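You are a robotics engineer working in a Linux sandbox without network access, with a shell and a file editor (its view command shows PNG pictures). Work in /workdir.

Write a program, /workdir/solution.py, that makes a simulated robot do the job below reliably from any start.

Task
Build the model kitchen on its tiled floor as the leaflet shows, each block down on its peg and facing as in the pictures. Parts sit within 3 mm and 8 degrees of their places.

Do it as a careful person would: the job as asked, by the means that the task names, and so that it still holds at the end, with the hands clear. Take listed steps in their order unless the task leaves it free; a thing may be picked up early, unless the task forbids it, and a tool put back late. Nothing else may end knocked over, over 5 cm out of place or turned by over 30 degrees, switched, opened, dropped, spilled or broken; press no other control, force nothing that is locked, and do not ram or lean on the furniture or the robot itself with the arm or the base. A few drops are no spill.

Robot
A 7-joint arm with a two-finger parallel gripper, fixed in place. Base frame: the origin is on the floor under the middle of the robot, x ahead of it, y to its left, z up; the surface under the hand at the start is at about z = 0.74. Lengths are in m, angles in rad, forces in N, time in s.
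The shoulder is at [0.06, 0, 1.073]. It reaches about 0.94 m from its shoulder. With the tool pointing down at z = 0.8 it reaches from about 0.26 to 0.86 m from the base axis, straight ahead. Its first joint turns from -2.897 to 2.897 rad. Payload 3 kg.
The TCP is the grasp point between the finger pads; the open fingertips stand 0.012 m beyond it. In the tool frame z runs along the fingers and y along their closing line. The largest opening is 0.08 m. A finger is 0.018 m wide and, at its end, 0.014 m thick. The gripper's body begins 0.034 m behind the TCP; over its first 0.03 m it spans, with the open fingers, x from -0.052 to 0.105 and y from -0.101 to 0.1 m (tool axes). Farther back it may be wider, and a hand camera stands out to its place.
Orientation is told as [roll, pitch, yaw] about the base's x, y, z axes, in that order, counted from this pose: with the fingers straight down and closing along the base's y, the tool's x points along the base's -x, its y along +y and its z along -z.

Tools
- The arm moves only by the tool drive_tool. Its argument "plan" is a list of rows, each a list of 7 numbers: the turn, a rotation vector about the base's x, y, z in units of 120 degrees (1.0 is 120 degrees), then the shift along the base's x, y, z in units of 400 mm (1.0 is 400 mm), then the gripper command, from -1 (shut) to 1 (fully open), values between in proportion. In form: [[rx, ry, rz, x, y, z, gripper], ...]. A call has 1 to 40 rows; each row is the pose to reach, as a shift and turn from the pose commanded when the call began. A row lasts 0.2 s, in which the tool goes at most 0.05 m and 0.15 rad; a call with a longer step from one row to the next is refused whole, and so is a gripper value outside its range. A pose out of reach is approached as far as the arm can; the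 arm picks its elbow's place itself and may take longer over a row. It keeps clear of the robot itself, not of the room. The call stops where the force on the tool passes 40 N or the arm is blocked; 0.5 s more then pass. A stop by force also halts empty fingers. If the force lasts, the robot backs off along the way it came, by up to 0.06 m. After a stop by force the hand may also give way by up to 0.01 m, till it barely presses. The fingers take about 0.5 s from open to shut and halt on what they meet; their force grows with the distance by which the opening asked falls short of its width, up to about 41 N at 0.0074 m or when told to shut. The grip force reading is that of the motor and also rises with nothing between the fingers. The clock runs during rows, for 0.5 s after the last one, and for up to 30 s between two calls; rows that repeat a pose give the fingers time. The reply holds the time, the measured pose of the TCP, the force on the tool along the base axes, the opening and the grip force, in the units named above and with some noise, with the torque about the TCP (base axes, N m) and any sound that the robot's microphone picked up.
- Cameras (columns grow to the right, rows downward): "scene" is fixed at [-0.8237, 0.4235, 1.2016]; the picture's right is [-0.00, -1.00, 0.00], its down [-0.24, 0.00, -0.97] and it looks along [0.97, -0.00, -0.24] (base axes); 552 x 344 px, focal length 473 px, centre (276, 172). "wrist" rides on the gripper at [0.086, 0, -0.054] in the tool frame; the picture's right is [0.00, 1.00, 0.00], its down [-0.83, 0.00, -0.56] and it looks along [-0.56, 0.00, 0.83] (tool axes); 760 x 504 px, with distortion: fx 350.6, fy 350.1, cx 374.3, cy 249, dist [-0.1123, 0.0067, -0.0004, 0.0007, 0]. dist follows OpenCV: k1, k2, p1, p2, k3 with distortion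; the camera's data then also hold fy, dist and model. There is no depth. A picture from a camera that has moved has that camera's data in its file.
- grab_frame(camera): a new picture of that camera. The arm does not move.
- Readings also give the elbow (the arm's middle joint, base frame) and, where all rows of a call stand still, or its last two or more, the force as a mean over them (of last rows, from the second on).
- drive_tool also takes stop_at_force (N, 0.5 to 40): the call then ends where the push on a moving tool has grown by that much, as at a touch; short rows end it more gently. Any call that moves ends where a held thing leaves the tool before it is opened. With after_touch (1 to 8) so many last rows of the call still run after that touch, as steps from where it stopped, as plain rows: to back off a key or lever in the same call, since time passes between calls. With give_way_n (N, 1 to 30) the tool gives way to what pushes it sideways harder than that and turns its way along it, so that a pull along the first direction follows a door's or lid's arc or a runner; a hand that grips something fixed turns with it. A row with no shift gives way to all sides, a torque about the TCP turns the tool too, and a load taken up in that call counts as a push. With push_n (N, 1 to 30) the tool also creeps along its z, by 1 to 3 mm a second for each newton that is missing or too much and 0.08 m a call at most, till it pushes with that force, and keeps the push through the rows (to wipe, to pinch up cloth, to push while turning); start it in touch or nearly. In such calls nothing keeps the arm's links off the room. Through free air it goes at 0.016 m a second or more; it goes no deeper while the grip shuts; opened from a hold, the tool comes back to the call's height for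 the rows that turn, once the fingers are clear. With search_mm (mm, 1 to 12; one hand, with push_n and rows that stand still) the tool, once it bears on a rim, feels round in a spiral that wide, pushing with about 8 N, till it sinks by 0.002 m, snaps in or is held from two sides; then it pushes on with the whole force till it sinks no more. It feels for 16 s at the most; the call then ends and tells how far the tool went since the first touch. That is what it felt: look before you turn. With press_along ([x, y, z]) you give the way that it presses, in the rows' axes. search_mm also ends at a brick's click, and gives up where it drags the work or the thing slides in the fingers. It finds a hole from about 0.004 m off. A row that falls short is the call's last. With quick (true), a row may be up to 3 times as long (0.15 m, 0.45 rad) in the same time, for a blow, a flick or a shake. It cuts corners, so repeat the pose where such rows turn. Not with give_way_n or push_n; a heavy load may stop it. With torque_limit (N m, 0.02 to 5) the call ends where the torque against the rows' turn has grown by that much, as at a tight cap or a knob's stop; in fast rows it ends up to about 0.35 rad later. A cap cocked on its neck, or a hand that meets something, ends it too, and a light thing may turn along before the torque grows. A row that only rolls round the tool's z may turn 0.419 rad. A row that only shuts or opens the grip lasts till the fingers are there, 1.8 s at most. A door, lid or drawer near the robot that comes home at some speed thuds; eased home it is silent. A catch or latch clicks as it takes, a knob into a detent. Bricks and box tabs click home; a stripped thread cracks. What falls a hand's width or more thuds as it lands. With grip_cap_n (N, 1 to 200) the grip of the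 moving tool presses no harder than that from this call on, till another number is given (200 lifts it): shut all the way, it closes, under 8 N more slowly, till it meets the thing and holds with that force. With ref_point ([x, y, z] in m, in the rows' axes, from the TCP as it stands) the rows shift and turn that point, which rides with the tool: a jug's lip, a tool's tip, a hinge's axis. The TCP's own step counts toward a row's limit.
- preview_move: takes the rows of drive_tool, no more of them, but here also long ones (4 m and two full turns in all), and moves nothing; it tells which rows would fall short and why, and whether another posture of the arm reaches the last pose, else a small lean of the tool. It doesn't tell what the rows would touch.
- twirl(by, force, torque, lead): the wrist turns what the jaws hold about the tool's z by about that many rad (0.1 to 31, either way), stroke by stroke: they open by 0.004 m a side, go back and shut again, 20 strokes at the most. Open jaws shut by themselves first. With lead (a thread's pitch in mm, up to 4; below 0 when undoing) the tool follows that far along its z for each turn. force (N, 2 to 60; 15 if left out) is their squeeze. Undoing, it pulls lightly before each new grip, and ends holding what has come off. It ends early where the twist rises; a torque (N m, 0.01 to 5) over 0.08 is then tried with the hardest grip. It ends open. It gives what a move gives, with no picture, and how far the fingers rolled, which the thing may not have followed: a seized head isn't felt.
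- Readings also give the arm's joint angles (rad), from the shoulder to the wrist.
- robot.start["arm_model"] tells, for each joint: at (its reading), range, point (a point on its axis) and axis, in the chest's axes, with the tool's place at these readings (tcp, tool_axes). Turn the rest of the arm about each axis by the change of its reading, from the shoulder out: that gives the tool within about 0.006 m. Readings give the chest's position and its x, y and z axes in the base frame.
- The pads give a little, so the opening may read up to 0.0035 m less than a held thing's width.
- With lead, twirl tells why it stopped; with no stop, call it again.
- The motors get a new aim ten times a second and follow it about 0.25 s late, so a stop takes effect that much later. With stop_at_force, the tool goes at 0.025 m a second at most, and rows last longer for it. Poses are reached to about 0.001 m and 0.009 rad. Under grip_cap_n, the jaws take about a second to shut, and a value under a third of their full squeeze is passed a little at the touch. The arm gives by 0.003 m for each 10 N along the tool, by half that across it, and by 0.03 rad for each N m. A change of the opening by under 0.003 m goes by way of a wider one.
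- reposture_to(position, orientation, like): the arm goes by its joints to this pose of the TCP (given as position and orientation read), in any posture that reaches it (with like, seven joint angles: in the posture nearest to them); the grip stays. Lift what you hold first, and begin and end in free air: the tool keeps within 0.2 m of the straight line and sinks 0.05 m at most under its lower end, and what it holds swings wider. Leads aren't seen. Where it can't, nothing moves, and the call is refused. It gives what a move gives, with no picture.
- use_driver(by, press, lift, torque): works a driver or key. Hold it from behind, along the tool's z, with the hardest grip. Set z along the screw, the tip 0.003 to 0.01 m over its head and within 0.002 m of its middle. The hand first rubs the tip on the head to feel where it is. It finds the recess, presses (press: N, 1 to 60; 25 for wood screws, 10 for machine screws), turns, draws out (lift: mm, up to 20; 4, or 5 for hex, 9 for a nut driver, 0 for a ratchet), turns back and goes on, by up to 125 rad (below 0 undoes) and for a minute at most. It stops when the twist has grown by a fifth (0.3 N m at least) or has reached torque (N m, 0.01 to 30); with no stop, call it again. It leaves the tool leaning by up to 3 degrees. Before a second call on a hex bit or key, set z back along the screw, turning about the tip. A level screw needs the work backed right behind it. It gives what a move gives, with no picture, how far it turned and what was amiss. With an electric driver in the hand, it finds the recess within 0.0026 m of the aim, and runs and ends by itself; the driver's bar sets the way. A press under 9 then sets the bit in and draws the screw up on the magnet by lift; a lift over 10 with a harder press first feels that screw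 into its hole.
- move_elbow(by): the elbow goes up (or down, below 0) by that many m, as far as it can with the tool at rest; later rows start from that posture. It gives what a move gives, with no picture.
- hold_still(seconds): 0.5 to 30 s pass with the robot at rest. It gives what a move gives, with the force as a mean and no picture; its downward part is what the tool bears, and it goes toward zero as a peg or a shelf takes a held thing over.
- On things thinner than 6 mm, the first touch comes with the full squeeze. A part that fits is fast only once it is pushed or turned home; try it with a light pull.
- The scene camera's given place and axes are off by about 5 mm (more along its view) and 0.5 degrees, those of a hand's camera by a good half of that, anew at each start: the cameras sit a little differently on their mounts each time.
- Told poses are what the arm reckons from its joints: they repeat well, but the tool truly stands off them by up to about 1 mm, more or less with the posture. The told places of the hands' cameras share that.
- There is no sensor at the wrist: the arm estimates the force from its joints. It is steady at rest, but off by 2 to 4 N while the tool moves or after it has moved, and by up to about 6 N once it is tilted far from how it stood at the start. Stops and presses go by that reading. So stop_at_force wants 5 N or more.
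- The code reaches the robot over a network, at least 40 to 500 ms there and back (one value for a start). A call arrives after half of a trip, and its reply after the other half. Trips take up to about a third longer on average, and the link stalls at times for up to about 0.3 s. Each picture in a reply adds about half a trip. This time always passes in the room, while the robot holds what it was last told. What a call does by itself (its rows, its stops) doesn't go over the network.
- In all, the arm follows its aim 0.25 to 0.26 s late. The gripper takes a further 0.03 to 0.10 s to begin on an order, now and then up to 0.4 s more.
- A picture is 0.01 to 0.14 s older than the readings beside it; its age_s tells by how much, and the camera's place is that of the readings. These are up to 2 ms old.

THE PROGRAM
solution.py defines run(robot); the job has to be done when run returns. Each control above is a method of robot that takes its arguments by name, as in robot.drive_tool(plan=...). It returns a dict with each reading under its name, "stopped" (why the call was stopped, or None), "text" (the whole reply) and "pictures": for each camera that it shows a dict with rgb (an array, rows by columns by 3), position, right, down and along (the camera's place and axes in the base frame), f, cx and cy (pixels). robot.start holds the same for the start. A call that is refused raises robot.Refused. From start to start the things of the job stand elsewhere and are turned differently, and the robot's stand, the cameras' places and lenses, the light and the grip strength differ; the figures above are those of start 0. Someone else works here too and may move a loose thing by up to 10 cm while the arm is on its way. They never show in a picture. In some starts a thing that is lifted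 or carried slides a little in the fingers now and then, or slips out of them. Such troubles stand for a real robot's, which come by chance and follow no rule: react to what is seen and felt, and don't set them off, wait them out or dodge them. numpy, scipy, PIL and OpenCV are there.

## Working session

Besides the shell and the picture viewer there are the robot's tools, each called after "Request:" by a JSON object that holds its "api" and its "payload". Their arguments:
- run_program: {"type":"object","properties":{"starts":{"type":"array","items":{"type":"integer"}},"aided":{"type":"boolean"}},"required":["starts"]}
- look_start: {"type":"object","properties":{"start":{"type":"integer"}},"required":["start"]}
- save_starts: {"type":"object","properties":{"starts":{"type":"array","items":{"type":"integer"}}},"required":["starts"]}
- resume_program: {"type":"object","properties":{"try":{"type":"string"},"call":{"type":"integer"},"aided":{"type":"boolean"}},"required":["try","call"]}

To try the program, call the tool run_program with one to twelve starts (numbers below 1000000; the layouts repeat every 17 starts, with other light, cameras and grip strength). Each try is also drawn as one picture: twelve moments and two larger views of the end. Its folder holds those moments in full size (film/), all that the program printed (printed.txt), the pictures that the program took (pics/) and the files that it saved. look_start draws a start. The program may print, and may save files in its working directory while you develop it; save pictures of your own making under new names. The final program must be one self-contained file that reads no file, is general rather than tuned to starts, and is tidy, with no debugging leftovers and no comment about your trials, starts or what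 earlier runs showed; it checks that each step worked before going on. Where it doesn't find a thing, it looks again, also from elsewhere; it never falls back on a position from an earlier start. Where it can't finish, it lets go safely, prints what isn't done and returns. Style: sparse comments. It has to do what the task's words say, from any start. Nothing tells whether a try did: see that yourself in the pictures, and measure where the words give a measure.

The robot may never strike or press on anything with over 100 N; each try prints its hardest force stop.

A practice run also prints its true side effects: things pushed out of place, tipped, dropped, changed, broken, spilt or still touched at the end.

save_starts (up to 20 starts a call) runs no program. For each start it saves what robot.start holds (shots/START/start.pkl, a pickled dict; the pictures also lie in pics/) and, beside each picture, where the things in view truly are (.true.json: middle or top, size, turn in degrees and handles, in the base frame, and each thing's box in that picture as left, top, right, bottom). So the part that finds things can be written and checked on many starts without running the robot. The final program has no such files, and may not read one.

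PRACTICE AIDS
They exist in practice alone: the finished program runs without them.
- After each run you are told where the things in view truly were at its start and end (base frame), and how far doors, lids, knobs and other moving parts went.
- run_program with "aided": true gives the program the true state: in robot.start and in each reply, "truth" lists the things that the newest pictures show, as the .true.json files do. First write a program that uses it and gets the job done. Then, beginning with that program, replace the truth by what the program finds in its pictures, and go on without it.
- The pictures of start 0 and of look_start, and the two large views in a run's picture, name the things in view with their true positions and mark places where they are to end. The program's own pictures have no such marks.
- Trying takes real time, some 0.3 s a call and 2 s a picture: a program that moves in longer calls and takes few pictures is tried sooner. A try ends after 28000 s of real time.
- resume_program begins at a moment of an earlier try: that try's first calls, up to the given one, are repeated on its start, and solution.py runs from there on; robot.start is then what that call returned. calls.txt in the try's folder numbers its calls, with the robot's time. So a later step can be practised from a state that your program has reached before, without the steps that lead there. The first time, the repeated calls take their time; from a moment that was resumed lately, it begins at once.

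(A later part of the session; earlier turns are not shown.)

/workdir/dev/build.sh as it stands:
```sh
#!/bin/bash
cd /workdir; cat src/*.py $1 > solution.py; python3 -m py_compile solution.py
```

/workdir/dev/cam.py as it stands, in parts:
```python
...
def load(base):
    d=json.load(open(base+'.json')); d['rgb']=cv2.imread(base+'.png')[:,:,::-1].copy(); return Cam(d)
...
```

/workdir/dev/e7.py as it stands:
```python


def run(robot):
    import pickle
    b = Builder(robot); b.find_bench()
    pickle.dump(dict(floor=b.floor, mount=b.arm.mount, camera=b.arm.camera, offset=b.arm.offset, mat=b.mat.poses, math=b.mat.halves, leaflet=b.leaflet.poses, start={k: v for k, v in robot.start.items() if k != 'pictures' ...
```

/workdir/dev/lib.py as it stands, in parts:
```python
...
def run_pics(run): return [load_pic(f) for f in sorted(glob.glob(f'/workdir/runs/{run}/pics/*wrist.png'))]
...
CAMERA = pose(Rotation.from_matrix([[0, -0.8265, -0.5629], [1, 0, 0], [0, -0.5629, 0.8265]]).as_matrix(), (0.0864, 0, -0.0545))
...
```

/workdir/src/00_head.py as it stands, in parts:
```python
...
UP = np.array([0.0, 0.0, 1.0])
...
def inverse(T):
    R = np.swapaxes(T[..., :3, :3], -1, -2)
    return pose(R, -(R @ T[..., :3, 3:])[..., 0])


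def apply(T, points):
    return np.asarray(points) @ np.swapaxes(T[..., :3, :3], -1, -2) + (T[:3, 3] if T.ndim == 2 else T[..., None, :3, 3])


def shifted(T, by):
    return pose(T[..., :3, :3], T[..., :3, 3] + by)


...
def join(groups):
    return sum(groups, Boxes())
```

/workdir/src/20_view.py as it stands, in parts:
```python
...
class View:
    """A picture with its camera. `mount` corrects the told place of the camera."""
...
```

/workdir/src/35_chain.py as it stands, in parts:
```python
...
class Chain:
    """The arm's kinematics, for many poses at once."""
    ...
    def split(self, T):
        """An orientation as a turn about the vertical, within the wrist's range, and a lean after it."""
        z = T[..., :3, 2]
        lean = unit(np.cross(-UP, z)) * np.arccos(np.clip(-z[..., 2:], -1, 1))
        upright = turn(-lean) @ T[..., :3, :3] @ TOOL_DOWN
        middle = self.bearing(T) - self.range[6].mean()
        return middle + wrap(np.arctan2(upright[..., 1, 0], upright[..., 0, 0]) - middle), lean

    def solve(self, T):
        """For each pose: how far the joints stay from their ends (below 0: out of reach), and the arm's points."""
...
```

Request:
{"api": "run_program", "payload": {"starts": [17,18,19,20,21,22,23,24,25], "aided": true}}

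```text
start 17: the program ran to its end; ended at 86 s after 44 calls; force stops 0; side effects: none; picture: runs/011_start17/film.png
truly, at the start (base frame, m): model floor middle [0.437, 0.338, 0.76], turned -45.0 degrees; wide drawer block middle [0.128, 0.647, 0.779], turned 165.0 degrees; hob worktop block middle [0.169, 0.429, 0.757], turned -75.0 degrees; splashback block middle [0.413, 0.72, 0.76], turned -111.0 degrees; cooker hood block middle [0.257, 0.742, 0.775], turned -52.0 degrees; low drawer block middle [0.346, 0.228, 0.765], turned -149.0 degrees; double oven block middle [0.334, 0.784, 0.778], turned 89.0 degrees; top cupboard block middle [0.194, 0.725, 0.772], turned -27.0 degrees; tall larder block middle [0.639, 0.094, 0.823], turned -76.0 degrees; low drawer block middle [0.24, 0.489, 0.769], turned -178.0 degrees; coffee machine block middle [0.319, 0.506, 0.788], turned 33.0 degrees; top cupboard block middle [0.442, 0.561, 0.772], turned -171.0 degrees; tall larder block middle [0.713, 0.059, 0.823], turned 73.0 degrees; tall fridge block middle [0.626, -0.019, 0.823], turned -149.0 degrees; island unit block middle [0.762, -0.005, 0.774], turned -45.0 degrees; island unit block middle [0.866, 0.232, 0.773], turned 122.0 degrees
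truly, at the end (base frame, m): model floor middle [0.437, 0.338, 0.76], turned -45.0 degrees; wide drawer block middle [0.128, 0.647, 0.779], turned 165.0 degrees; hob worktop block middle [0.169, 0.429, 0.757], turned -75.0 degrees; splashback block middle [0.413, 0.72, 0.76], turned -111.0 degrees; cooker hood block middle [0.257, 0.742, 0.775], turned -52.0 degrees; low drawer block middle [0.346, 0.228, 0.765], turned -149.0 degrees; double oven block middle [0.334, 0.784, 0.778], turned 89.0 degrees; top cupboard block middle [0.194, 0.725, 0.772], turned -27.0 degrees; tall larder block middle [0.639, 0.094, 0.823], turned -76.0 degrees; low drawer block middle [0.24, 0.489, 0.769], turned -178.0 degrees; coffee machine block middle [0.319, 0.506, 0.788], turned 33.0 degrees; top cupboard block middle [0.442, 0.561, 0.772], turned -171.0 degrees; tall larder block middle [0.713, 0.059, 0.823], turned 73.0 degrees; tall fridge block middle [0.626, -0.019, 0.823], turned -149.0 degrees; island unit block middle [0.762, -0.005, 0.774], turned -45.0 degrees; island unit block middle [0.866, 0.232, 0.773], turned 122.0 degrees
leaflet 0.8792220084897934
True 0.765 0.7647729558275833 [0.00017732 0.0005772  0.        ] [ 0.08608932  0.00030361 -0.054793  ] [ 0.00056275  0.00031099 -0.00581717]

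start 18: the program ran to its end; ended at 88 s after 44 calls; force stops 1, the hardest at 40 N; side effects: none; picture: runs/011_start18/film.png
truly, at the start (base frame, m): model floor middle [0.505, 0.333, 0.76], turned -46.0 degrees; wide drawer block middle [0.307, 0.477, 0.779], turned 6.0 degrees; hob worktop block middle [0.181, 0.635, 0.758], turned 47.0 degrees; splashback block middle [0.551, 0.537, 0.77], turned -64.0 degrees; cooker hood block middle [0.227, 0.424, 0.772], turned -112.0 degrees; low drawer block middle [0.49, 0.671, 0.764], turned 26.0 degrees; double oven block middle [0.131, 0.572, 0.788], turned 96.0 degrees; top cupboard block middle [0.234, 0.604, 0.772], turned -152.0 degrees; tall larder block middle [0.861, 0.336, 0.813], turned -83.0 degrees; low drawer block middle [0.236, 0.73, 0.765], turned 12.0 degrees; coffee machine block middle [0.325, 0.769, 0.788], turned -151.0 degrees; top cupboard block middle [0.413, 0.579, 0.772], turned -144.0 degrees; tall larder block middle [0.708, 0.123, 0.823], turned 148.0 degrees; tall fridge block middle [0.652, 0.176, 0.823], turned 140.0 degrees; island unit block middle [0.749, 0.039, 0.778], turned -53.0 degrees; island unit block middle [0.686, -0.008, 0.778], turned 85.0 degrees
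truly, at the end (base frame, m): model floor middle [0.505, 0.333, 0.76], turned -46.0 degrees; wide drawer block middle [0.307, 0.477, 0.779], turned 6.0 degrees; hob worktop block middle [0.181, 0.635, 0.758], turned 47.0 degrees; splashback block middle [0.551, 0.537, 0.77], turned -64.0 degrees; cooker hood block middle [0.227, 0.424, 0.772], turned -112.0 degrees; low drawer block middle [0.49, 0.671, 0.764], turned 26.0 degrees; double oven block middle [0.131, 0.572, 0.788], turned 96.0 degrees; top cupboard block middle [0.234, 0.604, 0.772], turned -152.0 degrees; tall larder block middle [0.861, 0.336, 0.813], turned -83.0 degrees; low drawer block middle [0.236, 0.73, 0.765], turned 12.0 degrees; coffee machine block middle [0.325, 0.769, 0.788], turned -151.0 degrees; top cupboard block middle [0.413, 0.579, 0.772], turned -144.0 degrees; tall larder block middle [0.708, 0.123, 0.823], turned 148.0 degrees; tall fridge block middle [0.652, 0.176, 0.823], turned 140.0 degrees; island unit block middle [0.749, 0.039, 0.778], turned -53.0 degrees; island unit block middle [0.686, -0.008, 0.778], turned 85.0 degrees
leaflet 0.9080645161290323
True 0.7645000000000001 0.7644346771405514 [ 0.00065373 -0.00051635  0.        ] [ 8.63532589e-02  9.91264144e-05 -5.45890778e-02] [-0.00169139  0.00021158 -0.00075272]

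start 19: the program ran to its end; ended at 86 s after 46 calls; force stops 0; side effects: none; picture: runs/011_start19/film.png
truly, at the start (base frame, m): model floor middle [0.556, -0.066, 0.76], turned -91.0 degrees; wide drawer block middle [0.626, 0.426, 0.76], turned -169.0 degrees; hob worktop block middle [0.46, 0.275, 0.758], turned -146.0 degrees; splashback block middle [0.61, 0.162, 0.77], turned 160.0 degrees; cooker hood block middle [0.482, 0.364, 0.775], turned 24.0 degrees; low drawer block middle [0.431, 0.179, 0.767], turned 46.0 degrees; double oven block middle [0.797, 0.326, 0.782], turned 23.0 degrees; top cupboard block middle [0.631, 0.261, 0.772], turned 46.0 degrees; tall larder block middle [0.487, -0.305, 0.823], turned -71.0 degrees; low drawer block middle [0.419, 0.022, 0.765], turned 84.0 degrees; coffee machine block middle [0.722, 0.338, 0.788], turned 30.0 degrees; top cupboard block middle [0.75, 0.219, 0.772], turned -65.0 degrees; tall larder block middle [0.672, -0.34, 0.823], turned -147.0 degrees; tall fridge block middle [0.546, -0.623, 0.76], turned 90.0 degrees; island unit block middle [0.741, -0.258, 0.778], turned -82.0 degrees; island unit block middle [0.561, -0.335, 0.778], turned -77.0 degrees
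truly, at the end (base frame, m): model floor middle [0.556, -0.066, 0.76], turned -91.0 degrees; wide drawer block middle [0.626, 0.426, 0.76], turned -169.0 degrees; hob worktop block middle [0.46, 0.275, 0.758], turned -146.0 degrees; splashback block middle [0.61, 0.162, 0.77], turned 160.0 degrees; cooker hood block middle [0.482, 0.364, 0.775], turned 24.0 degrees; low drawer block middle [0.431, 0.179, 0.767], turned 46.0 degrees; double oven block middle [0.797, 0.326, 0.782], turned 23.0 degrees; top cupboard block middle [0.631, 0.261, 0.772], turned 46.0 degrees; tall larder block middle [0.487, -0.305, 0.823], turned -71.0 degrees; low drawer block middle [0.419, 0.022, 0.765], turned 84.0 degrees; coffee machine block middle [0.722, 0.338, 0.788], turned 30.0 degrees; top cupboard block middle [0.75, 0.219, 0.772], turned -65.0 degrees; tall larder block middle [0.672, -0.34, 0.823], turned -147.0 degrees; tall fridge block middle [0.546, -0.623, 0.76], turned 90.0 degrees; island unit block middle [0.741, -0.258, 0.778], turned -82.0 degrees; island unit block middle [0.561, -0.335, 0.778], turned -77.0 degrees
leaflet 0.8835493443375927
True 0.7648 0.7646377929901214 [-0.00012305 -0.00116541  0.        ] [ 0.08627758  0.0001638  -0.05478563] [ 2.00749635e-05 -8.13940155e-04  4.76267944e-03]

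start 20: the program ran to its end; ended at 79 s after 44 calls; force stops 0; side effects: none; picture: runs/011_start20/film.png
truly, at the start (base frame, m): model floor middle [0.402, 0.232, 0.76], turned -45.0 degrees; wide drawer block middle [0.12, 0.311, 0.773], turned -45.0 degrees; hob worktop block middle [0.086, 0.458, 0.758], turned -170.0 degrees; splashback block middle [0.163, 0.438, 0.77], turned 42.0 degrees; cooker hood block middle [0.173, 0.693, 0.751], turned 64.0 degrees; low drawer block middle [0.324, 0.641, 0.759], turned 155.0 degrees; double oven block middle [0.385, 0.584, 0.778], turned -180.0 degrees; top cupboard block middle [0.157, 0.503, 0.772], turned 104.0 degrees; tall larder block middle [0.711, 0.237, 0.813], turned -133.0 degrees; low drawer block middle [0.221, 0.357, 0.769], turned 67.0 degrees; coffee machine block middle [0.105, 0.646, 0.76], turned -27.0 degrees; top cupboard block middle [0.319, 0.448, 0.772], turned 137.0 degrees; tall larder block middle [0.84, 0.122, 0.813], turned 0.0 degrees; tall fridge block middle [0.73, 0.04, 0.823], turned -59.0 degrees; island unit block middle [0.629, -0.096, 0.778], turned 31.0 degrees; island unit block middle [0.627, 0.248, 0.778], turned -65.0 degrees
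truly, at the end (base frame, m): model floor middle [0.402, 0.232, 0.76], turned -45.0 degrees; wide drawer block middle [0.12, 0.311, 0.773], turned -45.0 degrees; hob worktop block middle [0.086, 0.458, 0.758], turned -170.0 degrees; splashback block middle [0.163, 0.438, 0.77], turned 42.0 degrees; cooker hood block middle [0.173, 0.693, 0.751], turned 64.0 degrees; low drawer block middle [0.324, 0.641, 0.759], turned 155.0 degrees; double oven block middle [0.385, 0.584, 0.778], turned -180.0 degrees; top cupboard block middle [0.157, 0.503, 0.772], turned 104.0 degrees; tall larder block middle [0.711, 0.237, 0.813], turned -133.0 degrees; low drawer block middle [0.221, 0.357, 0.769], turned 67.0 degrees; coffee machine block middle [0.105, 0.646, 0.76], turned -27.0 degrees; top cupboard block middle [0.319, 0.448, 0.772], turned 137.0 degrees; tall larder block middle [0.84, 0.122, 0.813], turned 0.0 degrees; tall fridge block middle [0.73, 0.04, 0.823], turned -59.0 degrees; island unit block middle [0.629, -0.096, 0.778], turned 31.0 degrees; island unit block middle [0.627, 0.248, 0.778], turned -65.0 degrees
leaflet 0.8837487560207561
True 0.7649 0.7644811353651808 [-0.00100724 -0.00023097  0.        ] [ 0.08624444 -0.00011372 -0.05465418] [-0.00228023 -0.00187579 -0.00079809]

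start 21: the program ran to its end; ended at 80 s after 44 calls; force stops 0; side effects: none; picture: runs/011_start21/film.png
truly, at the start (base frame, m): model floor middle [0.402, 0.373, 0.76], turned -45.0 degrees; wide drawer block middle [0.223, 0.663, 0.779], turned -67.0 degrees; hob worktop block middle [0.436, 0.612, 0.758], turned -27.0 degrees; splashback block middle [0.146, 0.792, 0.747], turned 52.0 degrees; cooker hood block middle [0.209, 0.488, 0.775], turned -35.0 degrees; low drawer block middle [0.219, 0.556, 0.769], turned 22.0 degrees; double oven block middle [0.245, 0.844, 0.783], turned -44.0 degrees; top cupboard block middle [0.342, 0.677, 0.772], turned -106.0 degrees; tall larder block middle [0.852, 0.329, 0.76], turned 57.0 degrees; low drawer block middle [0.11, 0.704, 0.769], turned 115.0 degrees; coffee machine block middle [0.094, 0.616, 0.788], turned 116.0 degrees; top cupboard block middle [0.319, 0.79, 0.762], turned -140.0 degrees; tall larder block middle [0.734, 0.411, 0.81], turned -145.0 degrees; tall fridge block middle [0.806, -0.003, 0.76], turned 140.0 degrees; island unit block middle [0.788, 0.313, 0.768], turned -122.0 degrees; island unit block middle [0.624, 0.049, 0.778], turned 172.0 degrees
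truly, at the end (base frame, m): model floor middle [0.402, 0.373, 0.76], turned -45.0 degrees; wide drawer block middle [0.223, 0.663, 0.779], turned -67.0 degrees; hob worktop block middle [0.436, 0.612, 0.758], turned -27.0 degrees; splashback block middle [0.146, 0.792, 0.747], turned 52.0 degrees; cooker hood block middle [0.209, 0.488, 0.775], turned -35.0 degrees; low drawer block middle [0.219, 0.556, 0.769], turned 22.0 degrees; double oven block middle [0.245, 0.844, 0.783], turned -44.0 degrees; top cupboard block middle [0.342, 0.677, 0.772], turned -106.0 degrees; tall larder block middle [0.852, 0.329, 0.76], turned 57.0 degrees; low drawer block middle [0.11, 0.704, 0.769], turned 115.0 degrees; coffee machine block middle [0.094, 0.616, 0.788], turned 116.0 degrees; top cupboard block middle [0.319, 0.79, 0.762], turned -140.0 degrees; tall larder block middle [0.734, 0.411, 0.81], turned -145.0 degrees; tall fridge block middle [0.806, -0.003, 0.76], turned 140.0 degrees; island unit block middle [0.788, 0.313, 0.768], turned -122.0 degrees; island unit block middle [0.624, 0.049, 0.778], turned 172.0 degrees
leaflet 0.8925791892027244
True 0.7643 0.7641279458424273 [ 0.00070414 -0.00102229  0.        ] [ 8.63043115e-02 -3.81042069e-05 -5.46692140e-02] [-0.00209631  0.00145509  0.00157516]

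start 22: the program ran to its end; ended at 83 s after 44 calls; force stops 1, the hardest at 40 N; side effects: none; picture: runs/011_start22/film.png
truly, at the start (base frame, m): model floor middle [0.402, 0.373, 0.76], turned -45.0 degrees; wide drawer block middle [0.186, 0.663, 0.779], turned 134.0 degrees; hob worktop block middle [0.088, 0.641, 0.758], turned -148.0 degrees; splashback block middle [0.349, 0.74, 0.76], turned -32.0 degrees; cooker hood block middle [0.317, 0.554, 0.775], turned -10.0 degrees; low drawer block middle [0.084, 0.548, 0.769], turned 43.0 degrees; double oven block middle [0.168, 0.523, 0.788], turned -32.0 degrees; top cupboard block middle [0.028, 0.59, 0.772], turned 146.0 degrees; tall larder block middle [0.788, 0.315, 0.813], turned -29.0 degrees; low drawer block middle [0.114, 0.758, 0.765], turned 69.0 degrees; coffee machine block middle [0.222, 0.806, 0.788], turned 79.0 degrees; top cupboard block middle [0.415, 0.686, 0.768], turned -143.0 degrees; tall larder block middle [0.763, 0.19, 0.823], turned -22.0 degrees; tall fridge block middle [0.612, 0.027, 0.823], turned 87.0 degrees; island unit block middle [0.597, 0.204, 0.778], turned 120.0 degrees; island unit block middle [0.755, 0.373, 0.768], turned -142.0 degrees
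truly, at the end (base frame, m): model floor middle [0.402, 0.373, 0.76], turned -45.0 degrees; wide drawer block middle [0.186, 0.663, 0.779], turned 134.0 degrees; hob worktop block middle [0.088, 0.641, 0.758], turned -148.0 degrees; splashback block middle [0.349, 0.74, 0.76], turned -32.0 degrees; cooker hood block middle [0.317, 0.554, 0.775], turned -10.0 degrees; low drawer block middle [0.084, 0.548, 0.769], turned 43.0 degrees; double oven block middle [0.168, 0.523, 0.788], turned -32.0 degrees; top cupboard block middle [0.028, 0.59, 0.772], turned 146.0 degrees; tall larder block middle [0.788, 0.315, 0.813], turned -29.0 degrees; low drawer block middle [0.114, 0.758, 0.765], turned 69.0 degrees; coffee machine block middle [0.222, 0.806, 0.788], turned 79.0 degrees; top cupboard block middle [0.415, 0.686, 0.768], turned -143.0 degrees; tall larder block middle [0.763, 0.19, 0.823], turned -22.0 degrees; tall fridge block middle [0.612, 0.027, 0.823], turned 87.0 degrees; island unit block middle [0.597, 0.204, 0.778], turned 120.0 degrees; island unit block middle [0.755, 0.373, 0.768], turned -142.0 degrees
leaflet 0.9011764761117789
True 0.7645000000000001 0.7644772562116271 [-0.00040039 -0.00068982  0.        ] [ 8.62215141e-02 -6.86682819e-05 -5.43880420e-02] [0.00207159 0.00069961 0.00286336]

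start 23: the program ran to its end; ended at 85 s after 44 calls; force stops 0; side effects: none; picture: runs/011_start23/film.png
truly, at the start (base frame, m): model floor middle [0.42, 0.324, 0.76], turned 135.0 degrees; wide drawer block middle [0.131, 0.655, 0.779], turned -32.0 degrees; hob worktop block middle [0.088, 0.513, 0.758], turned -104.0 degrees; splashback block middle [0.448, 0.54, 0.77], turned -29.0 degrees; cooker hood block middle [0.265, 0.53, 0.775], turned 38.0 degrees; low drawer block middle [0.384, 0.59, 0.769], turned -81.0 degrees; double oven block middle [0.238, 0.446, 0.788], turned 177.0 degrees; top cupboard block middle [0.177, 0.485, 0.772], turned -96.0 degrees; tall larder block middle [0.637, 0.346, 0.823], turned 93.0 degrees; low drawer block middle [0.262, 0.779, 0.769], turned 160.0 degrees; coffee machine block middle [0.318, 0.735, 0.788], turned -44.0 degrees; top cupboard block middle [0.424, 0.659, 0.768], turned 51.0 degrees; tall larder block middle [0.618, 0.199, 0.823], turned 176.0 degrees; tall fridge block middle [0.797, 0.317, 0.813], turned -88.0 degrees; island unit block middle [0.65, 0.029, 0.778], turned -87.0 degrees; island unit block middle [0.843, 0.211, 0.778], turned -63.0 degrees
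truly, at the end (base frame, m): model floor middle [0.42, 0.324, 0.76], turned 135.0 degrees; wide drawer block middle [0.131, 0.655, 0.779], turned -32.0 degrees; hob worktop block middle [0.088, 0.513, 0.758], turned -104.0 degrees; splashback block middle [0.448, 0.54, 0.77], turned -29.0 degrees; cooker hood block middle [0.265, 0.53, 0.775], turned 38.0 degrees; low drawer block middle [0.384, 0.59, 0.769], turned -81.0 degrees; double oven block middle [0.238, 0.446, 0.788], turned 177.0 degrees; top cupboard block middle [0.177, 0.485, 0.772], turned -96.0 degrees; tall larder block middle [0.637, 0.346, 0.823], turned 93.0 degrees; low drawer block middle [0.262, 0.779, 0.769], turned 160.0 degrees; coffee machine block middle [0.318, 0.735, 0.788], turned -44.0 degrees; top cupboard block middle [0.424, 0.659, 0.768], turned 51.0 degrees; tall larder block middle [0.618, 0.199, 0.823], turned 176.0 degrees; tall fridge block middle [0.797, 0.317, 0.813], turned -88.0 degrees; island unit block middle [0.65, 0.029, 0.778], turned -87.0 degrees; island unit block middle [0.843, 0.211, 0.778], turned -63.0 degrees
leaflet 0.8795847612268785
True 0.7652 0.7647469876868493 [ 0.00081265 -0.00057093  0.        ] [ 8.60894166e-02 -3.96074813e-05 -5.46738477e-02] [-0.00049319 -0.00319413  0.0048635 ]

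start 24: the program ran to its end; ended at 86 s after 44 calls; force stops 1, the hardest at 40 N; side effects: none; picture: runs/011_start24/film.png
truly, at the start (base frame, m): model floor middle [0.472, 0.303, 0.76], turned -45.0 degrees; wide drawer block middle [0.298, 0.415, 0.779], turned -145.0 degrees; hob worktop block middle [0.115, 0.511, 0.758], turned -174.0 degrees; splashback block middle [0.215, 0.696, 0.768], turned -77.0 degrees; cooker hood block middle [0.295, 0.531, 0.775], turned 170.0 degrees; low drawer block middle [0.491, 0.526, 0.769], turned 122.0 degrees; double oven block middle [0.441, 0.703, 0.76], turned 165.0 degrees; top cupboard block middle [0.315, 0.728, 0.772], turned -96.0 degrees; tall larder block middle [0.668, 0.011, 0.823], turned 75.0 degrees; low drawer block middle [0.272, 0.777, 0.759], turned -144.0 degrees; coffee machine block middle [0.378, 0.513, 0.788], turned -45.0 degrees; top cupboard block middle [0.194, 0.45, 0.772], turned -116.0 degrees; tall larder block middle [0.824, 0.04, 0.823], turned 158.0 degrees; tall fridge block middle [0.808, 0.129, 0.823], turned 142.0 degrees; island unit block middle [0.732, -0.05, 0.778], turned -60.0 degrees; island unit block middle [0.841, 0.281, 0.768], turned -100.0 degrees
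truly, at the end (base frame, m): model floor middle [0.472, 0.303, 0.76], turned -45.0 degrees; wide drawer block middle [0.298, 0.415, 0.779], turned -145.0 degrees; hob worktop block middle [0.115, 0.511, 0.758], turned -174.0 degrees; splashback block middle [0.215, 0.696, 0.768], turned -77.0 degrees; cooker hood block middle [0.295, 0.531, 0.775], turned 170.0 degrees; low drawer block middle [0.491, 0.526, 0.769], turned 122.0 degrees; double oven block middle [0.441, 0.703, 0.76], turned 165.0 degrees; top cupboard block middle [0.315, 0.728, 0.772], turned -96.0 degrees; tall larder block middle [0.668, 0.011, 0.823], turned 75.0 degrees; low drawer block middle [0.272, 0.777, 0.759], turned -144.0 degrees; coffee machine block middle [0.378, 0.513, 0.788], turned -45.0 degrees; top cupboard block middle [0.194, 0.45, 0.772], turned -116.0 degrees; tall larder block middle [0.824, 0.04, 0.823], turned 158.0 degrees; tall fridge block middle [0.808, 0.129, 0.823], turned 142.0 degrees; island unit block middle [0.732, -0.05, 0.778], turned -60.0 degrees; island unit block middle [0.841, 0.281, 0.768], turned -100.0 degrees
leaflet 0.9126620104083907
True 0.7651 0.7651963924288366 [-0.0001609  -0.00096146  0.        ] [ 8.62508584e-02  4.60151392e-05 -5.45976966e-02] [ 0.00168133 -0.00024122 -0.00066021]

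start 25: the program ran to its end; ended at 86 s after 44 calls; force stops 0; side effects: none; picture: runs/011_start25/film.png
truly, at the start (base frame, m): model floor middle [0.402, 0.303, 0.76], turned -45.0 degrees; wide drawer block middle [0.088, 0.549, 0.779], turned 120.0 degrees; hob worktop block middle [0.223, 0.474, 0.758], turned -59.0 degrees; splashback block middle [0.07, 0.408, 0.747], turned 154.0 degrees; cooker hood block middle [0.101, 0.671, 0.771], turned 147.0 degrees; low drawer block middle [0.202, 0.297, 0.759], turned 45.0 degrees; double oven block middle [0.114, 0.744, 0.76], turned -25.0 degrees; top cupboard block middle [0.304, 0.755, 0.762], turned -73.0 degrees; tall larder block middle [0.583, 0.08, 0.823], turned -155.0 degrees; low drawer block middle [0.343, 0.545, 0.769], turned -106.0 degrees; coffee machine block middle [0.198, 0.775, 0.778], turned -108.0 degrees; top cupboard block middle [0.197, 0.388, 0.772], turned 144.0 degrees; tall larder block middle [0.675, 0.163, 0.823], turned -52.0 degrees; tall fridge block middle [0.663, -0.033, 0.823], turned 9.0 degrees; island unit block middle [0.775, 0.129, 0.778], turned -70.0 degrees; island unit block middle [0.697, 0.06, 0.778], turned 89.0 degrees
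truly, at the end (base frame, m): model floor middle [0.402, 0.303, 0.76], turned -45.0 degrees; wide drawer block middle [0.088, 0.549, 0.779], turned 120.0 degrees; hob worktop block middle [0.223, 0.474, 0.758], turned -59.0 degrees; splashback block middle [0.07, 0.408, 0.747], turned 154.0 degrees; cooker hood block middle [0.101, 0.671, 0.771], turned 147.0 degrees; low drawer block middle [0.202, 0.297, 0.759], turned 45.0 degrees; double oven block middle [0.114, 0.744, 0.76], turned -25.0 degrees; top cupboard block middle [0.304, 0.755, 0.762], turned -73.0 degrees; tall larder block middle [0.583, 0.08, 0.823], turned -155.0 degrees; low drawer block middle [0.343, 0.545, 0.769], turned -106.0 degrees; coffee machine block middle [0.198, 0.775, 0.778], turned -108.0 degrees; top cupboard block middle [0.197, 0.388, 0.772], turned 144.0 degrees; tall larder block middle [0.675, 0.163, 0.823], turned -52.0 degrees; tall fridge block middle [0.663, -0.033, 0.823], turned 9.0 degrees; island unit block middle [0.775, 0.129, 0.778], turned -70.0 degrees; island unit block middle [0.697, 0.06, 0.778], turned 89.0 degrees
leaflet 0.8909272145416777
True 0.7648 0.7648838743302159 [-0.00098952  0.0008622   0.        ] [ 0.08619875 -0.00010514 -0.05493092] [-0.00098535 -0.00165099 -0.0010424 ]
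```

```bash
cd /workdir
cat > /tmp/a.py <<'E'
import sys; sys.path.insert(0,'dev')
from lib import *
for s in (17,18,22,24):
    d=pickle.load(open(f'runs/011_start{s}/log.pkl','rb')); B=inverse(shifted(d['mat'][0],.005*UP)); C=Chain(d['start']|{})
    T=np.array([View(p).told@inverse(CAMERA) for p in run_pics(f'011_start{s}')])
    sl=C.solve(T)[0]
    print(s); 
    for i,(t,x) in enumerate(zip(T,sl)):
        y,l=C.split(t)
        if i>7: print('  ',i,np.round(apply(B,(t@CAMERA)[:3,3]),2),np.round(t[:3,3],2),round(float(y),2),np.round(l,2),round(x,2))
E
python3 /tmp/a.py
```

```text
17
   8 [-0.08  0.02  0.3 ] [0.38 0.51 1.  ] 2.1 [ 0.05  0.02 -0.  ] 1.07
   9 [-0.22  0.14  0.35] [0.45 0.63 1.01] -0.07 [ 0.17  0.56 -0.  ] 0.25
   10 [-0.44  0.14  0.35] [0.29 0.77 1.01] -0.37 [ 0.33  0.49 -0.  ] 0.29
   11 [-0.6  -0.    0.33] [0.11 0.75 1.02] -0.42 [ 0.02  0.08 -0.  ] 0.2
   12 [-0.44 -0.17  0.33] [0.08 0.61 1.02] 0.82 [-0.05  0.11  0.  ] 1.17
   13 [-0.22 -0.19  0.33] [0.23 0.44 1.02] 0.82 [-0.05  0.11  0.  ] 0.72
   14 [0.08 0.02 0.3 ] [0.61 0.28 1.  ] -0.51 [-0.03 -0.05  0.  ] 1.06
   15 [0.22 0.14 0.35] [0.73 0.36 1.01] 1.65 [-0.55 -0.18  0.  ] 0.16
   16 [0.43 0.12 0.35] [0.86 0.2  1.01] 1.94 [-0.49 -0.39  0.  ] 0.3
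   17 [0.6  0.   0.33] [0.85 0.01 1.02] 2.23 [ 0.   -0.14  0.  ] 0.42
   18 [ 0.44 -0.17  0.33] [ 0.72 -0.01  1.02] 0.77 [-0.12  0.06  0.  ] 0.97
   19 [ 0.22 -0.19  0.33] [0.55 0.13 1.02] 0.77 [-0.12  0.05  0.  ] 0.81
18
   8 [-0.08  0.02  0.3 ] [0.44 0.51 1.  ] 2.07 [ 0.04  0.03 -0.  ] 1.15
   9 [-0.22  0.14  0.35] [0.52 0.61 1.01] -0.4 [ 0.35  0.5  -0.  ] 0.29
   10 [-0.43  0.12  0.35] [0.36 0.76 1.01] -0.38 [ 0.39  0.48 -0.  ] 0.2
   11 [-0.6  -0.    0.33] [0.18 0.76 1.02] -0.44 [ 0.02  0.07 -0.  ] 0.26
   12 [-0.44 -0.17  0.33] [0.15 0.62 1.01] 0.8 [-0.06  0.12  0.  ] 1.09
   13 [-0.22 -0.19  0.33] [0.29 0.45 1.02] 0.79 [-0.05  0.12  0.  ] 0.82
   14 [0.08 0.02 0.3 ] [0.67 0.27 1.  ] -0.53 [-0.03 -0.04  0.  ] 1.01
   15 [0.22 0.14 0.35] [0.78 0.34 1.01] 1.93 [-0.52 -0.34  0.  ] 0.15
   16 [0.41 0.09 0.35] [0.88 0.18 1.01] 1.89 [-0.49 -0.46  0.  ] 0.19
   17 [ 0.6  -0.    0.33] [ 0.89 -0.01  1.02] 2.44 [ 0.1  -0.25  0.  ] 0.15
   18 [ 0.44 -0.17  0.33] [ 0.77 -0.02  1.02] 0.74 [-0.12  0.06  0.  ] 0.67
   19 [ 0.22 -0.19  0.33] [0.6  0.12 1.01] 0.74 [-0.12  0.06  0.  ] 1.0
22
   8 [-0.08  0.02  0.3 ] [0.34 0.55 1.  ] 2.09 [ 0.04  0.02 -0.  ] 1.12
   9 [-0.22  0.14  0.35] [0.41 0.67 1.01] -0.07 [ 0.17  0.55 -0.  ] 0.19
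   10 [-0.43  0.12  0.35] [0.25 0.79 1.01] -0.36 [ 0.38  0.49 -0.  ] 0.33
   11 [-0.58 -0.01  0.33] [0.08 0.78 1.02] -0.4 [ 0.06  0.08 -0.  ] 0.17
   12 [-0.44 -0.17  0.33] [0.04 0.65 1.02] 0.82 [-0.06  0.12  0.  ] 0.99
   13 [-0.22 -0.19  0.33] [0.19 0.48 1.01] 0.82 [-0.06  0.11  0.  ] 0.8
   14 [0.08 0.02 0.3 ] [0.57 0.32 1.  ] -0.51 [-0.03 -0.04  0.  ] 0.97
   15 [0.22 0.14 0.35] [0.68 0.39 1.01] 1.65 [-0.55 -0.17  0.  ] 0.25
   16 [0.44 0.14 0.35] [0.83 0.24 1.01] 1.96 [-0.49 -0.33  0.  ] 0.28
   17 [ 0.6  -0.    0.33] [0.81 0.06 1.02] 2.0 [-0.08 -0.02  0.  ] 0.44
   18 [ 0.44 -0.17  0.33] [0.68 0.03 1.02] 0.76 [-0.12  0.06  0.  ] 1.15
   19 [ 0.22 -0.19  0.33] [0.51 0.17 1.02] 0.76 [-0.12  0.06  0.  ] 0.73
24
   8 [-0.08  0.02  0.3 ] [0.41 0.48 1.  ] 2.09 [ 0.05  0.03 -0.  ] 1.03
   9 [-0.22  0.14  0.35] [0.48 0.59 1.01] -0.07 [ 0.17  0.56 -0.  ] 0.28
   10 [-0.44  0.14  0.35] [0.33 0.73 1.01] -0.37 [ 0.33  0.5  -0.  ] 0.43
   11 [-0.6  -0.    0.33] [0.15 0.72 1.02] -0.43 [ 0.02  0.07 -0.  ] 0.24
   12 [-0.44 -0.17  0.33] [0.12 0.58 1.02] 0.82 [-0.06  0.12  0.  ] 1.09
   13 [-0.22 -0.19  0.33] [0.26 0.41 1.02] 0.81 [-0.06  0.12  0.  ] 0.67
   14 [0.08 0.02 0.3 ] [0.65 0.24 1.  ] -0.51 [-0.03 -0.05  0.  ] 1.12
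   15 [0.22 0.14 0.35] [0.75 0.32 1.01] 1.95 [-0.51 -0.35  0.  ] 0.56
   16 [0.42 0.11 0.35] [0.87 0.16 1.01] 1.92 [-0.49 -0.43  0.  ] 0.36
   17 [ 0.6  -0.    0.33] [ 0.87 -0.03  1.02] 2.45 [ 0.1  -0.25  0.  ] 0.42
   18 [ 0.44 -0.17  0.33] [ 0.75 -0.05  1.02] 0.76 [-0.12  0.05  0.  ] 0.81
   19 [ 0.22 -0.19  0.33] [0.58 0.09 1.02] 0.76 [-0.12  0.06  0.  ] 0.88
```

View /workdir/runs/011_start18/film.png

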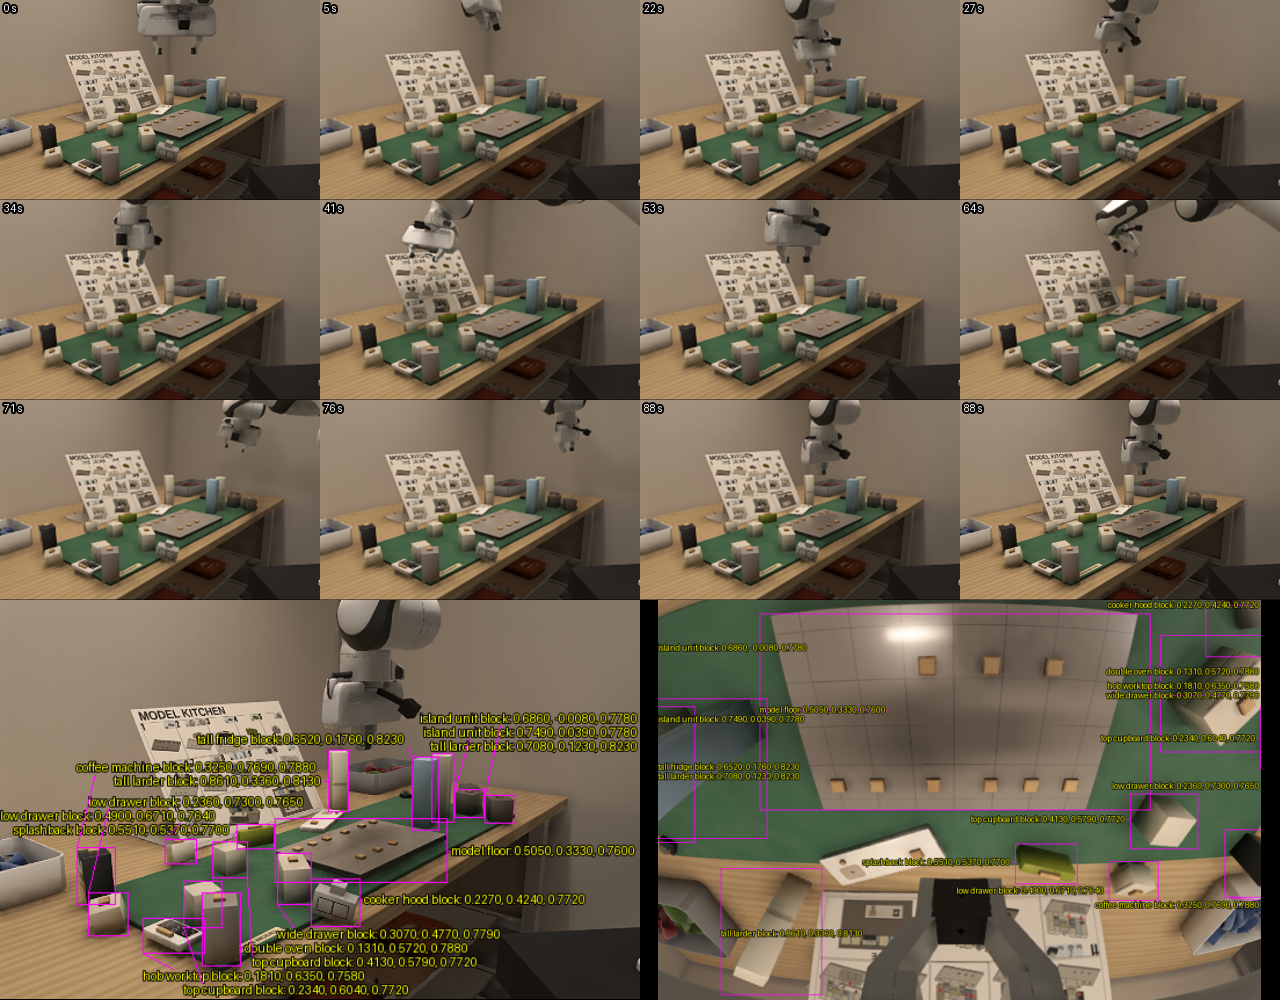

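```bash
cd /workdir; tail -6 runs/011_start18/calls.txt;  tail -6 runs/011_start17/calls.txt; cat > dev/logger.py <<'E'


class Logged:
    def __init__(self, robot):
        self._r, self._n, self._f = robot, 0, open('log.txt', 'w', buffering=1)
        self.start, self.Refused, self.truth = robot.start, robot.Refused, robot.start.get('truth')
    def note(self, *a): print('   #', *a, file=self._f)
    def __getattr__(self, name):
        def call(**k):
            import time
            r = getattr(self._r, name)(**k); self._n += 1; self.truth = r.get('truth', self.truth)
            o = {a: b for a, b in k.items() if a not in ('plan', 'camera')}
            if 'position' in r:
                extra = [l for l in r['text'].split('\n') if not l.startswith(('t:', 'position', 'orient', 'contact', 'ft_', 'width', 'grip_', 'joint', 'elbow', 'chest'))]
                print(self._n, f"t={r['t']} cpu={time.process_time():.0f}", len(k.get('plan', ())), o, r['position'], 'w', r['width'], 'F', r['contact_force'], 'q', [round(q, 1) for q in r['joint angles']], ' | '.join(extra)[:230], file=self._f)
            else: print(self._n, name, r['text'][:150] if name != 'grab_frame' else '', file=self._f)
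            return r
        return call
E
sed -i 's/b = Builder(robot)/b = Builder(Logged(robot))/' dev/e7.py; dev/build.sh "dev/logger.py dev/e7.py"
```

```text
39 78.8 s drive_tool
40 79.0 s grab_frame
41 82.4 s drive_tool
42 83.8 s drive_tool
43 86.0 s drive_tool
44 87.6 s drive_tool
39 77.1 s drive_tool
40 77.3 s grab_frame
41 80.7 s drive_tool
42 82.2 s drive_tool
43 84.4 s drive_tool
44 86.1 s drive_tool
```

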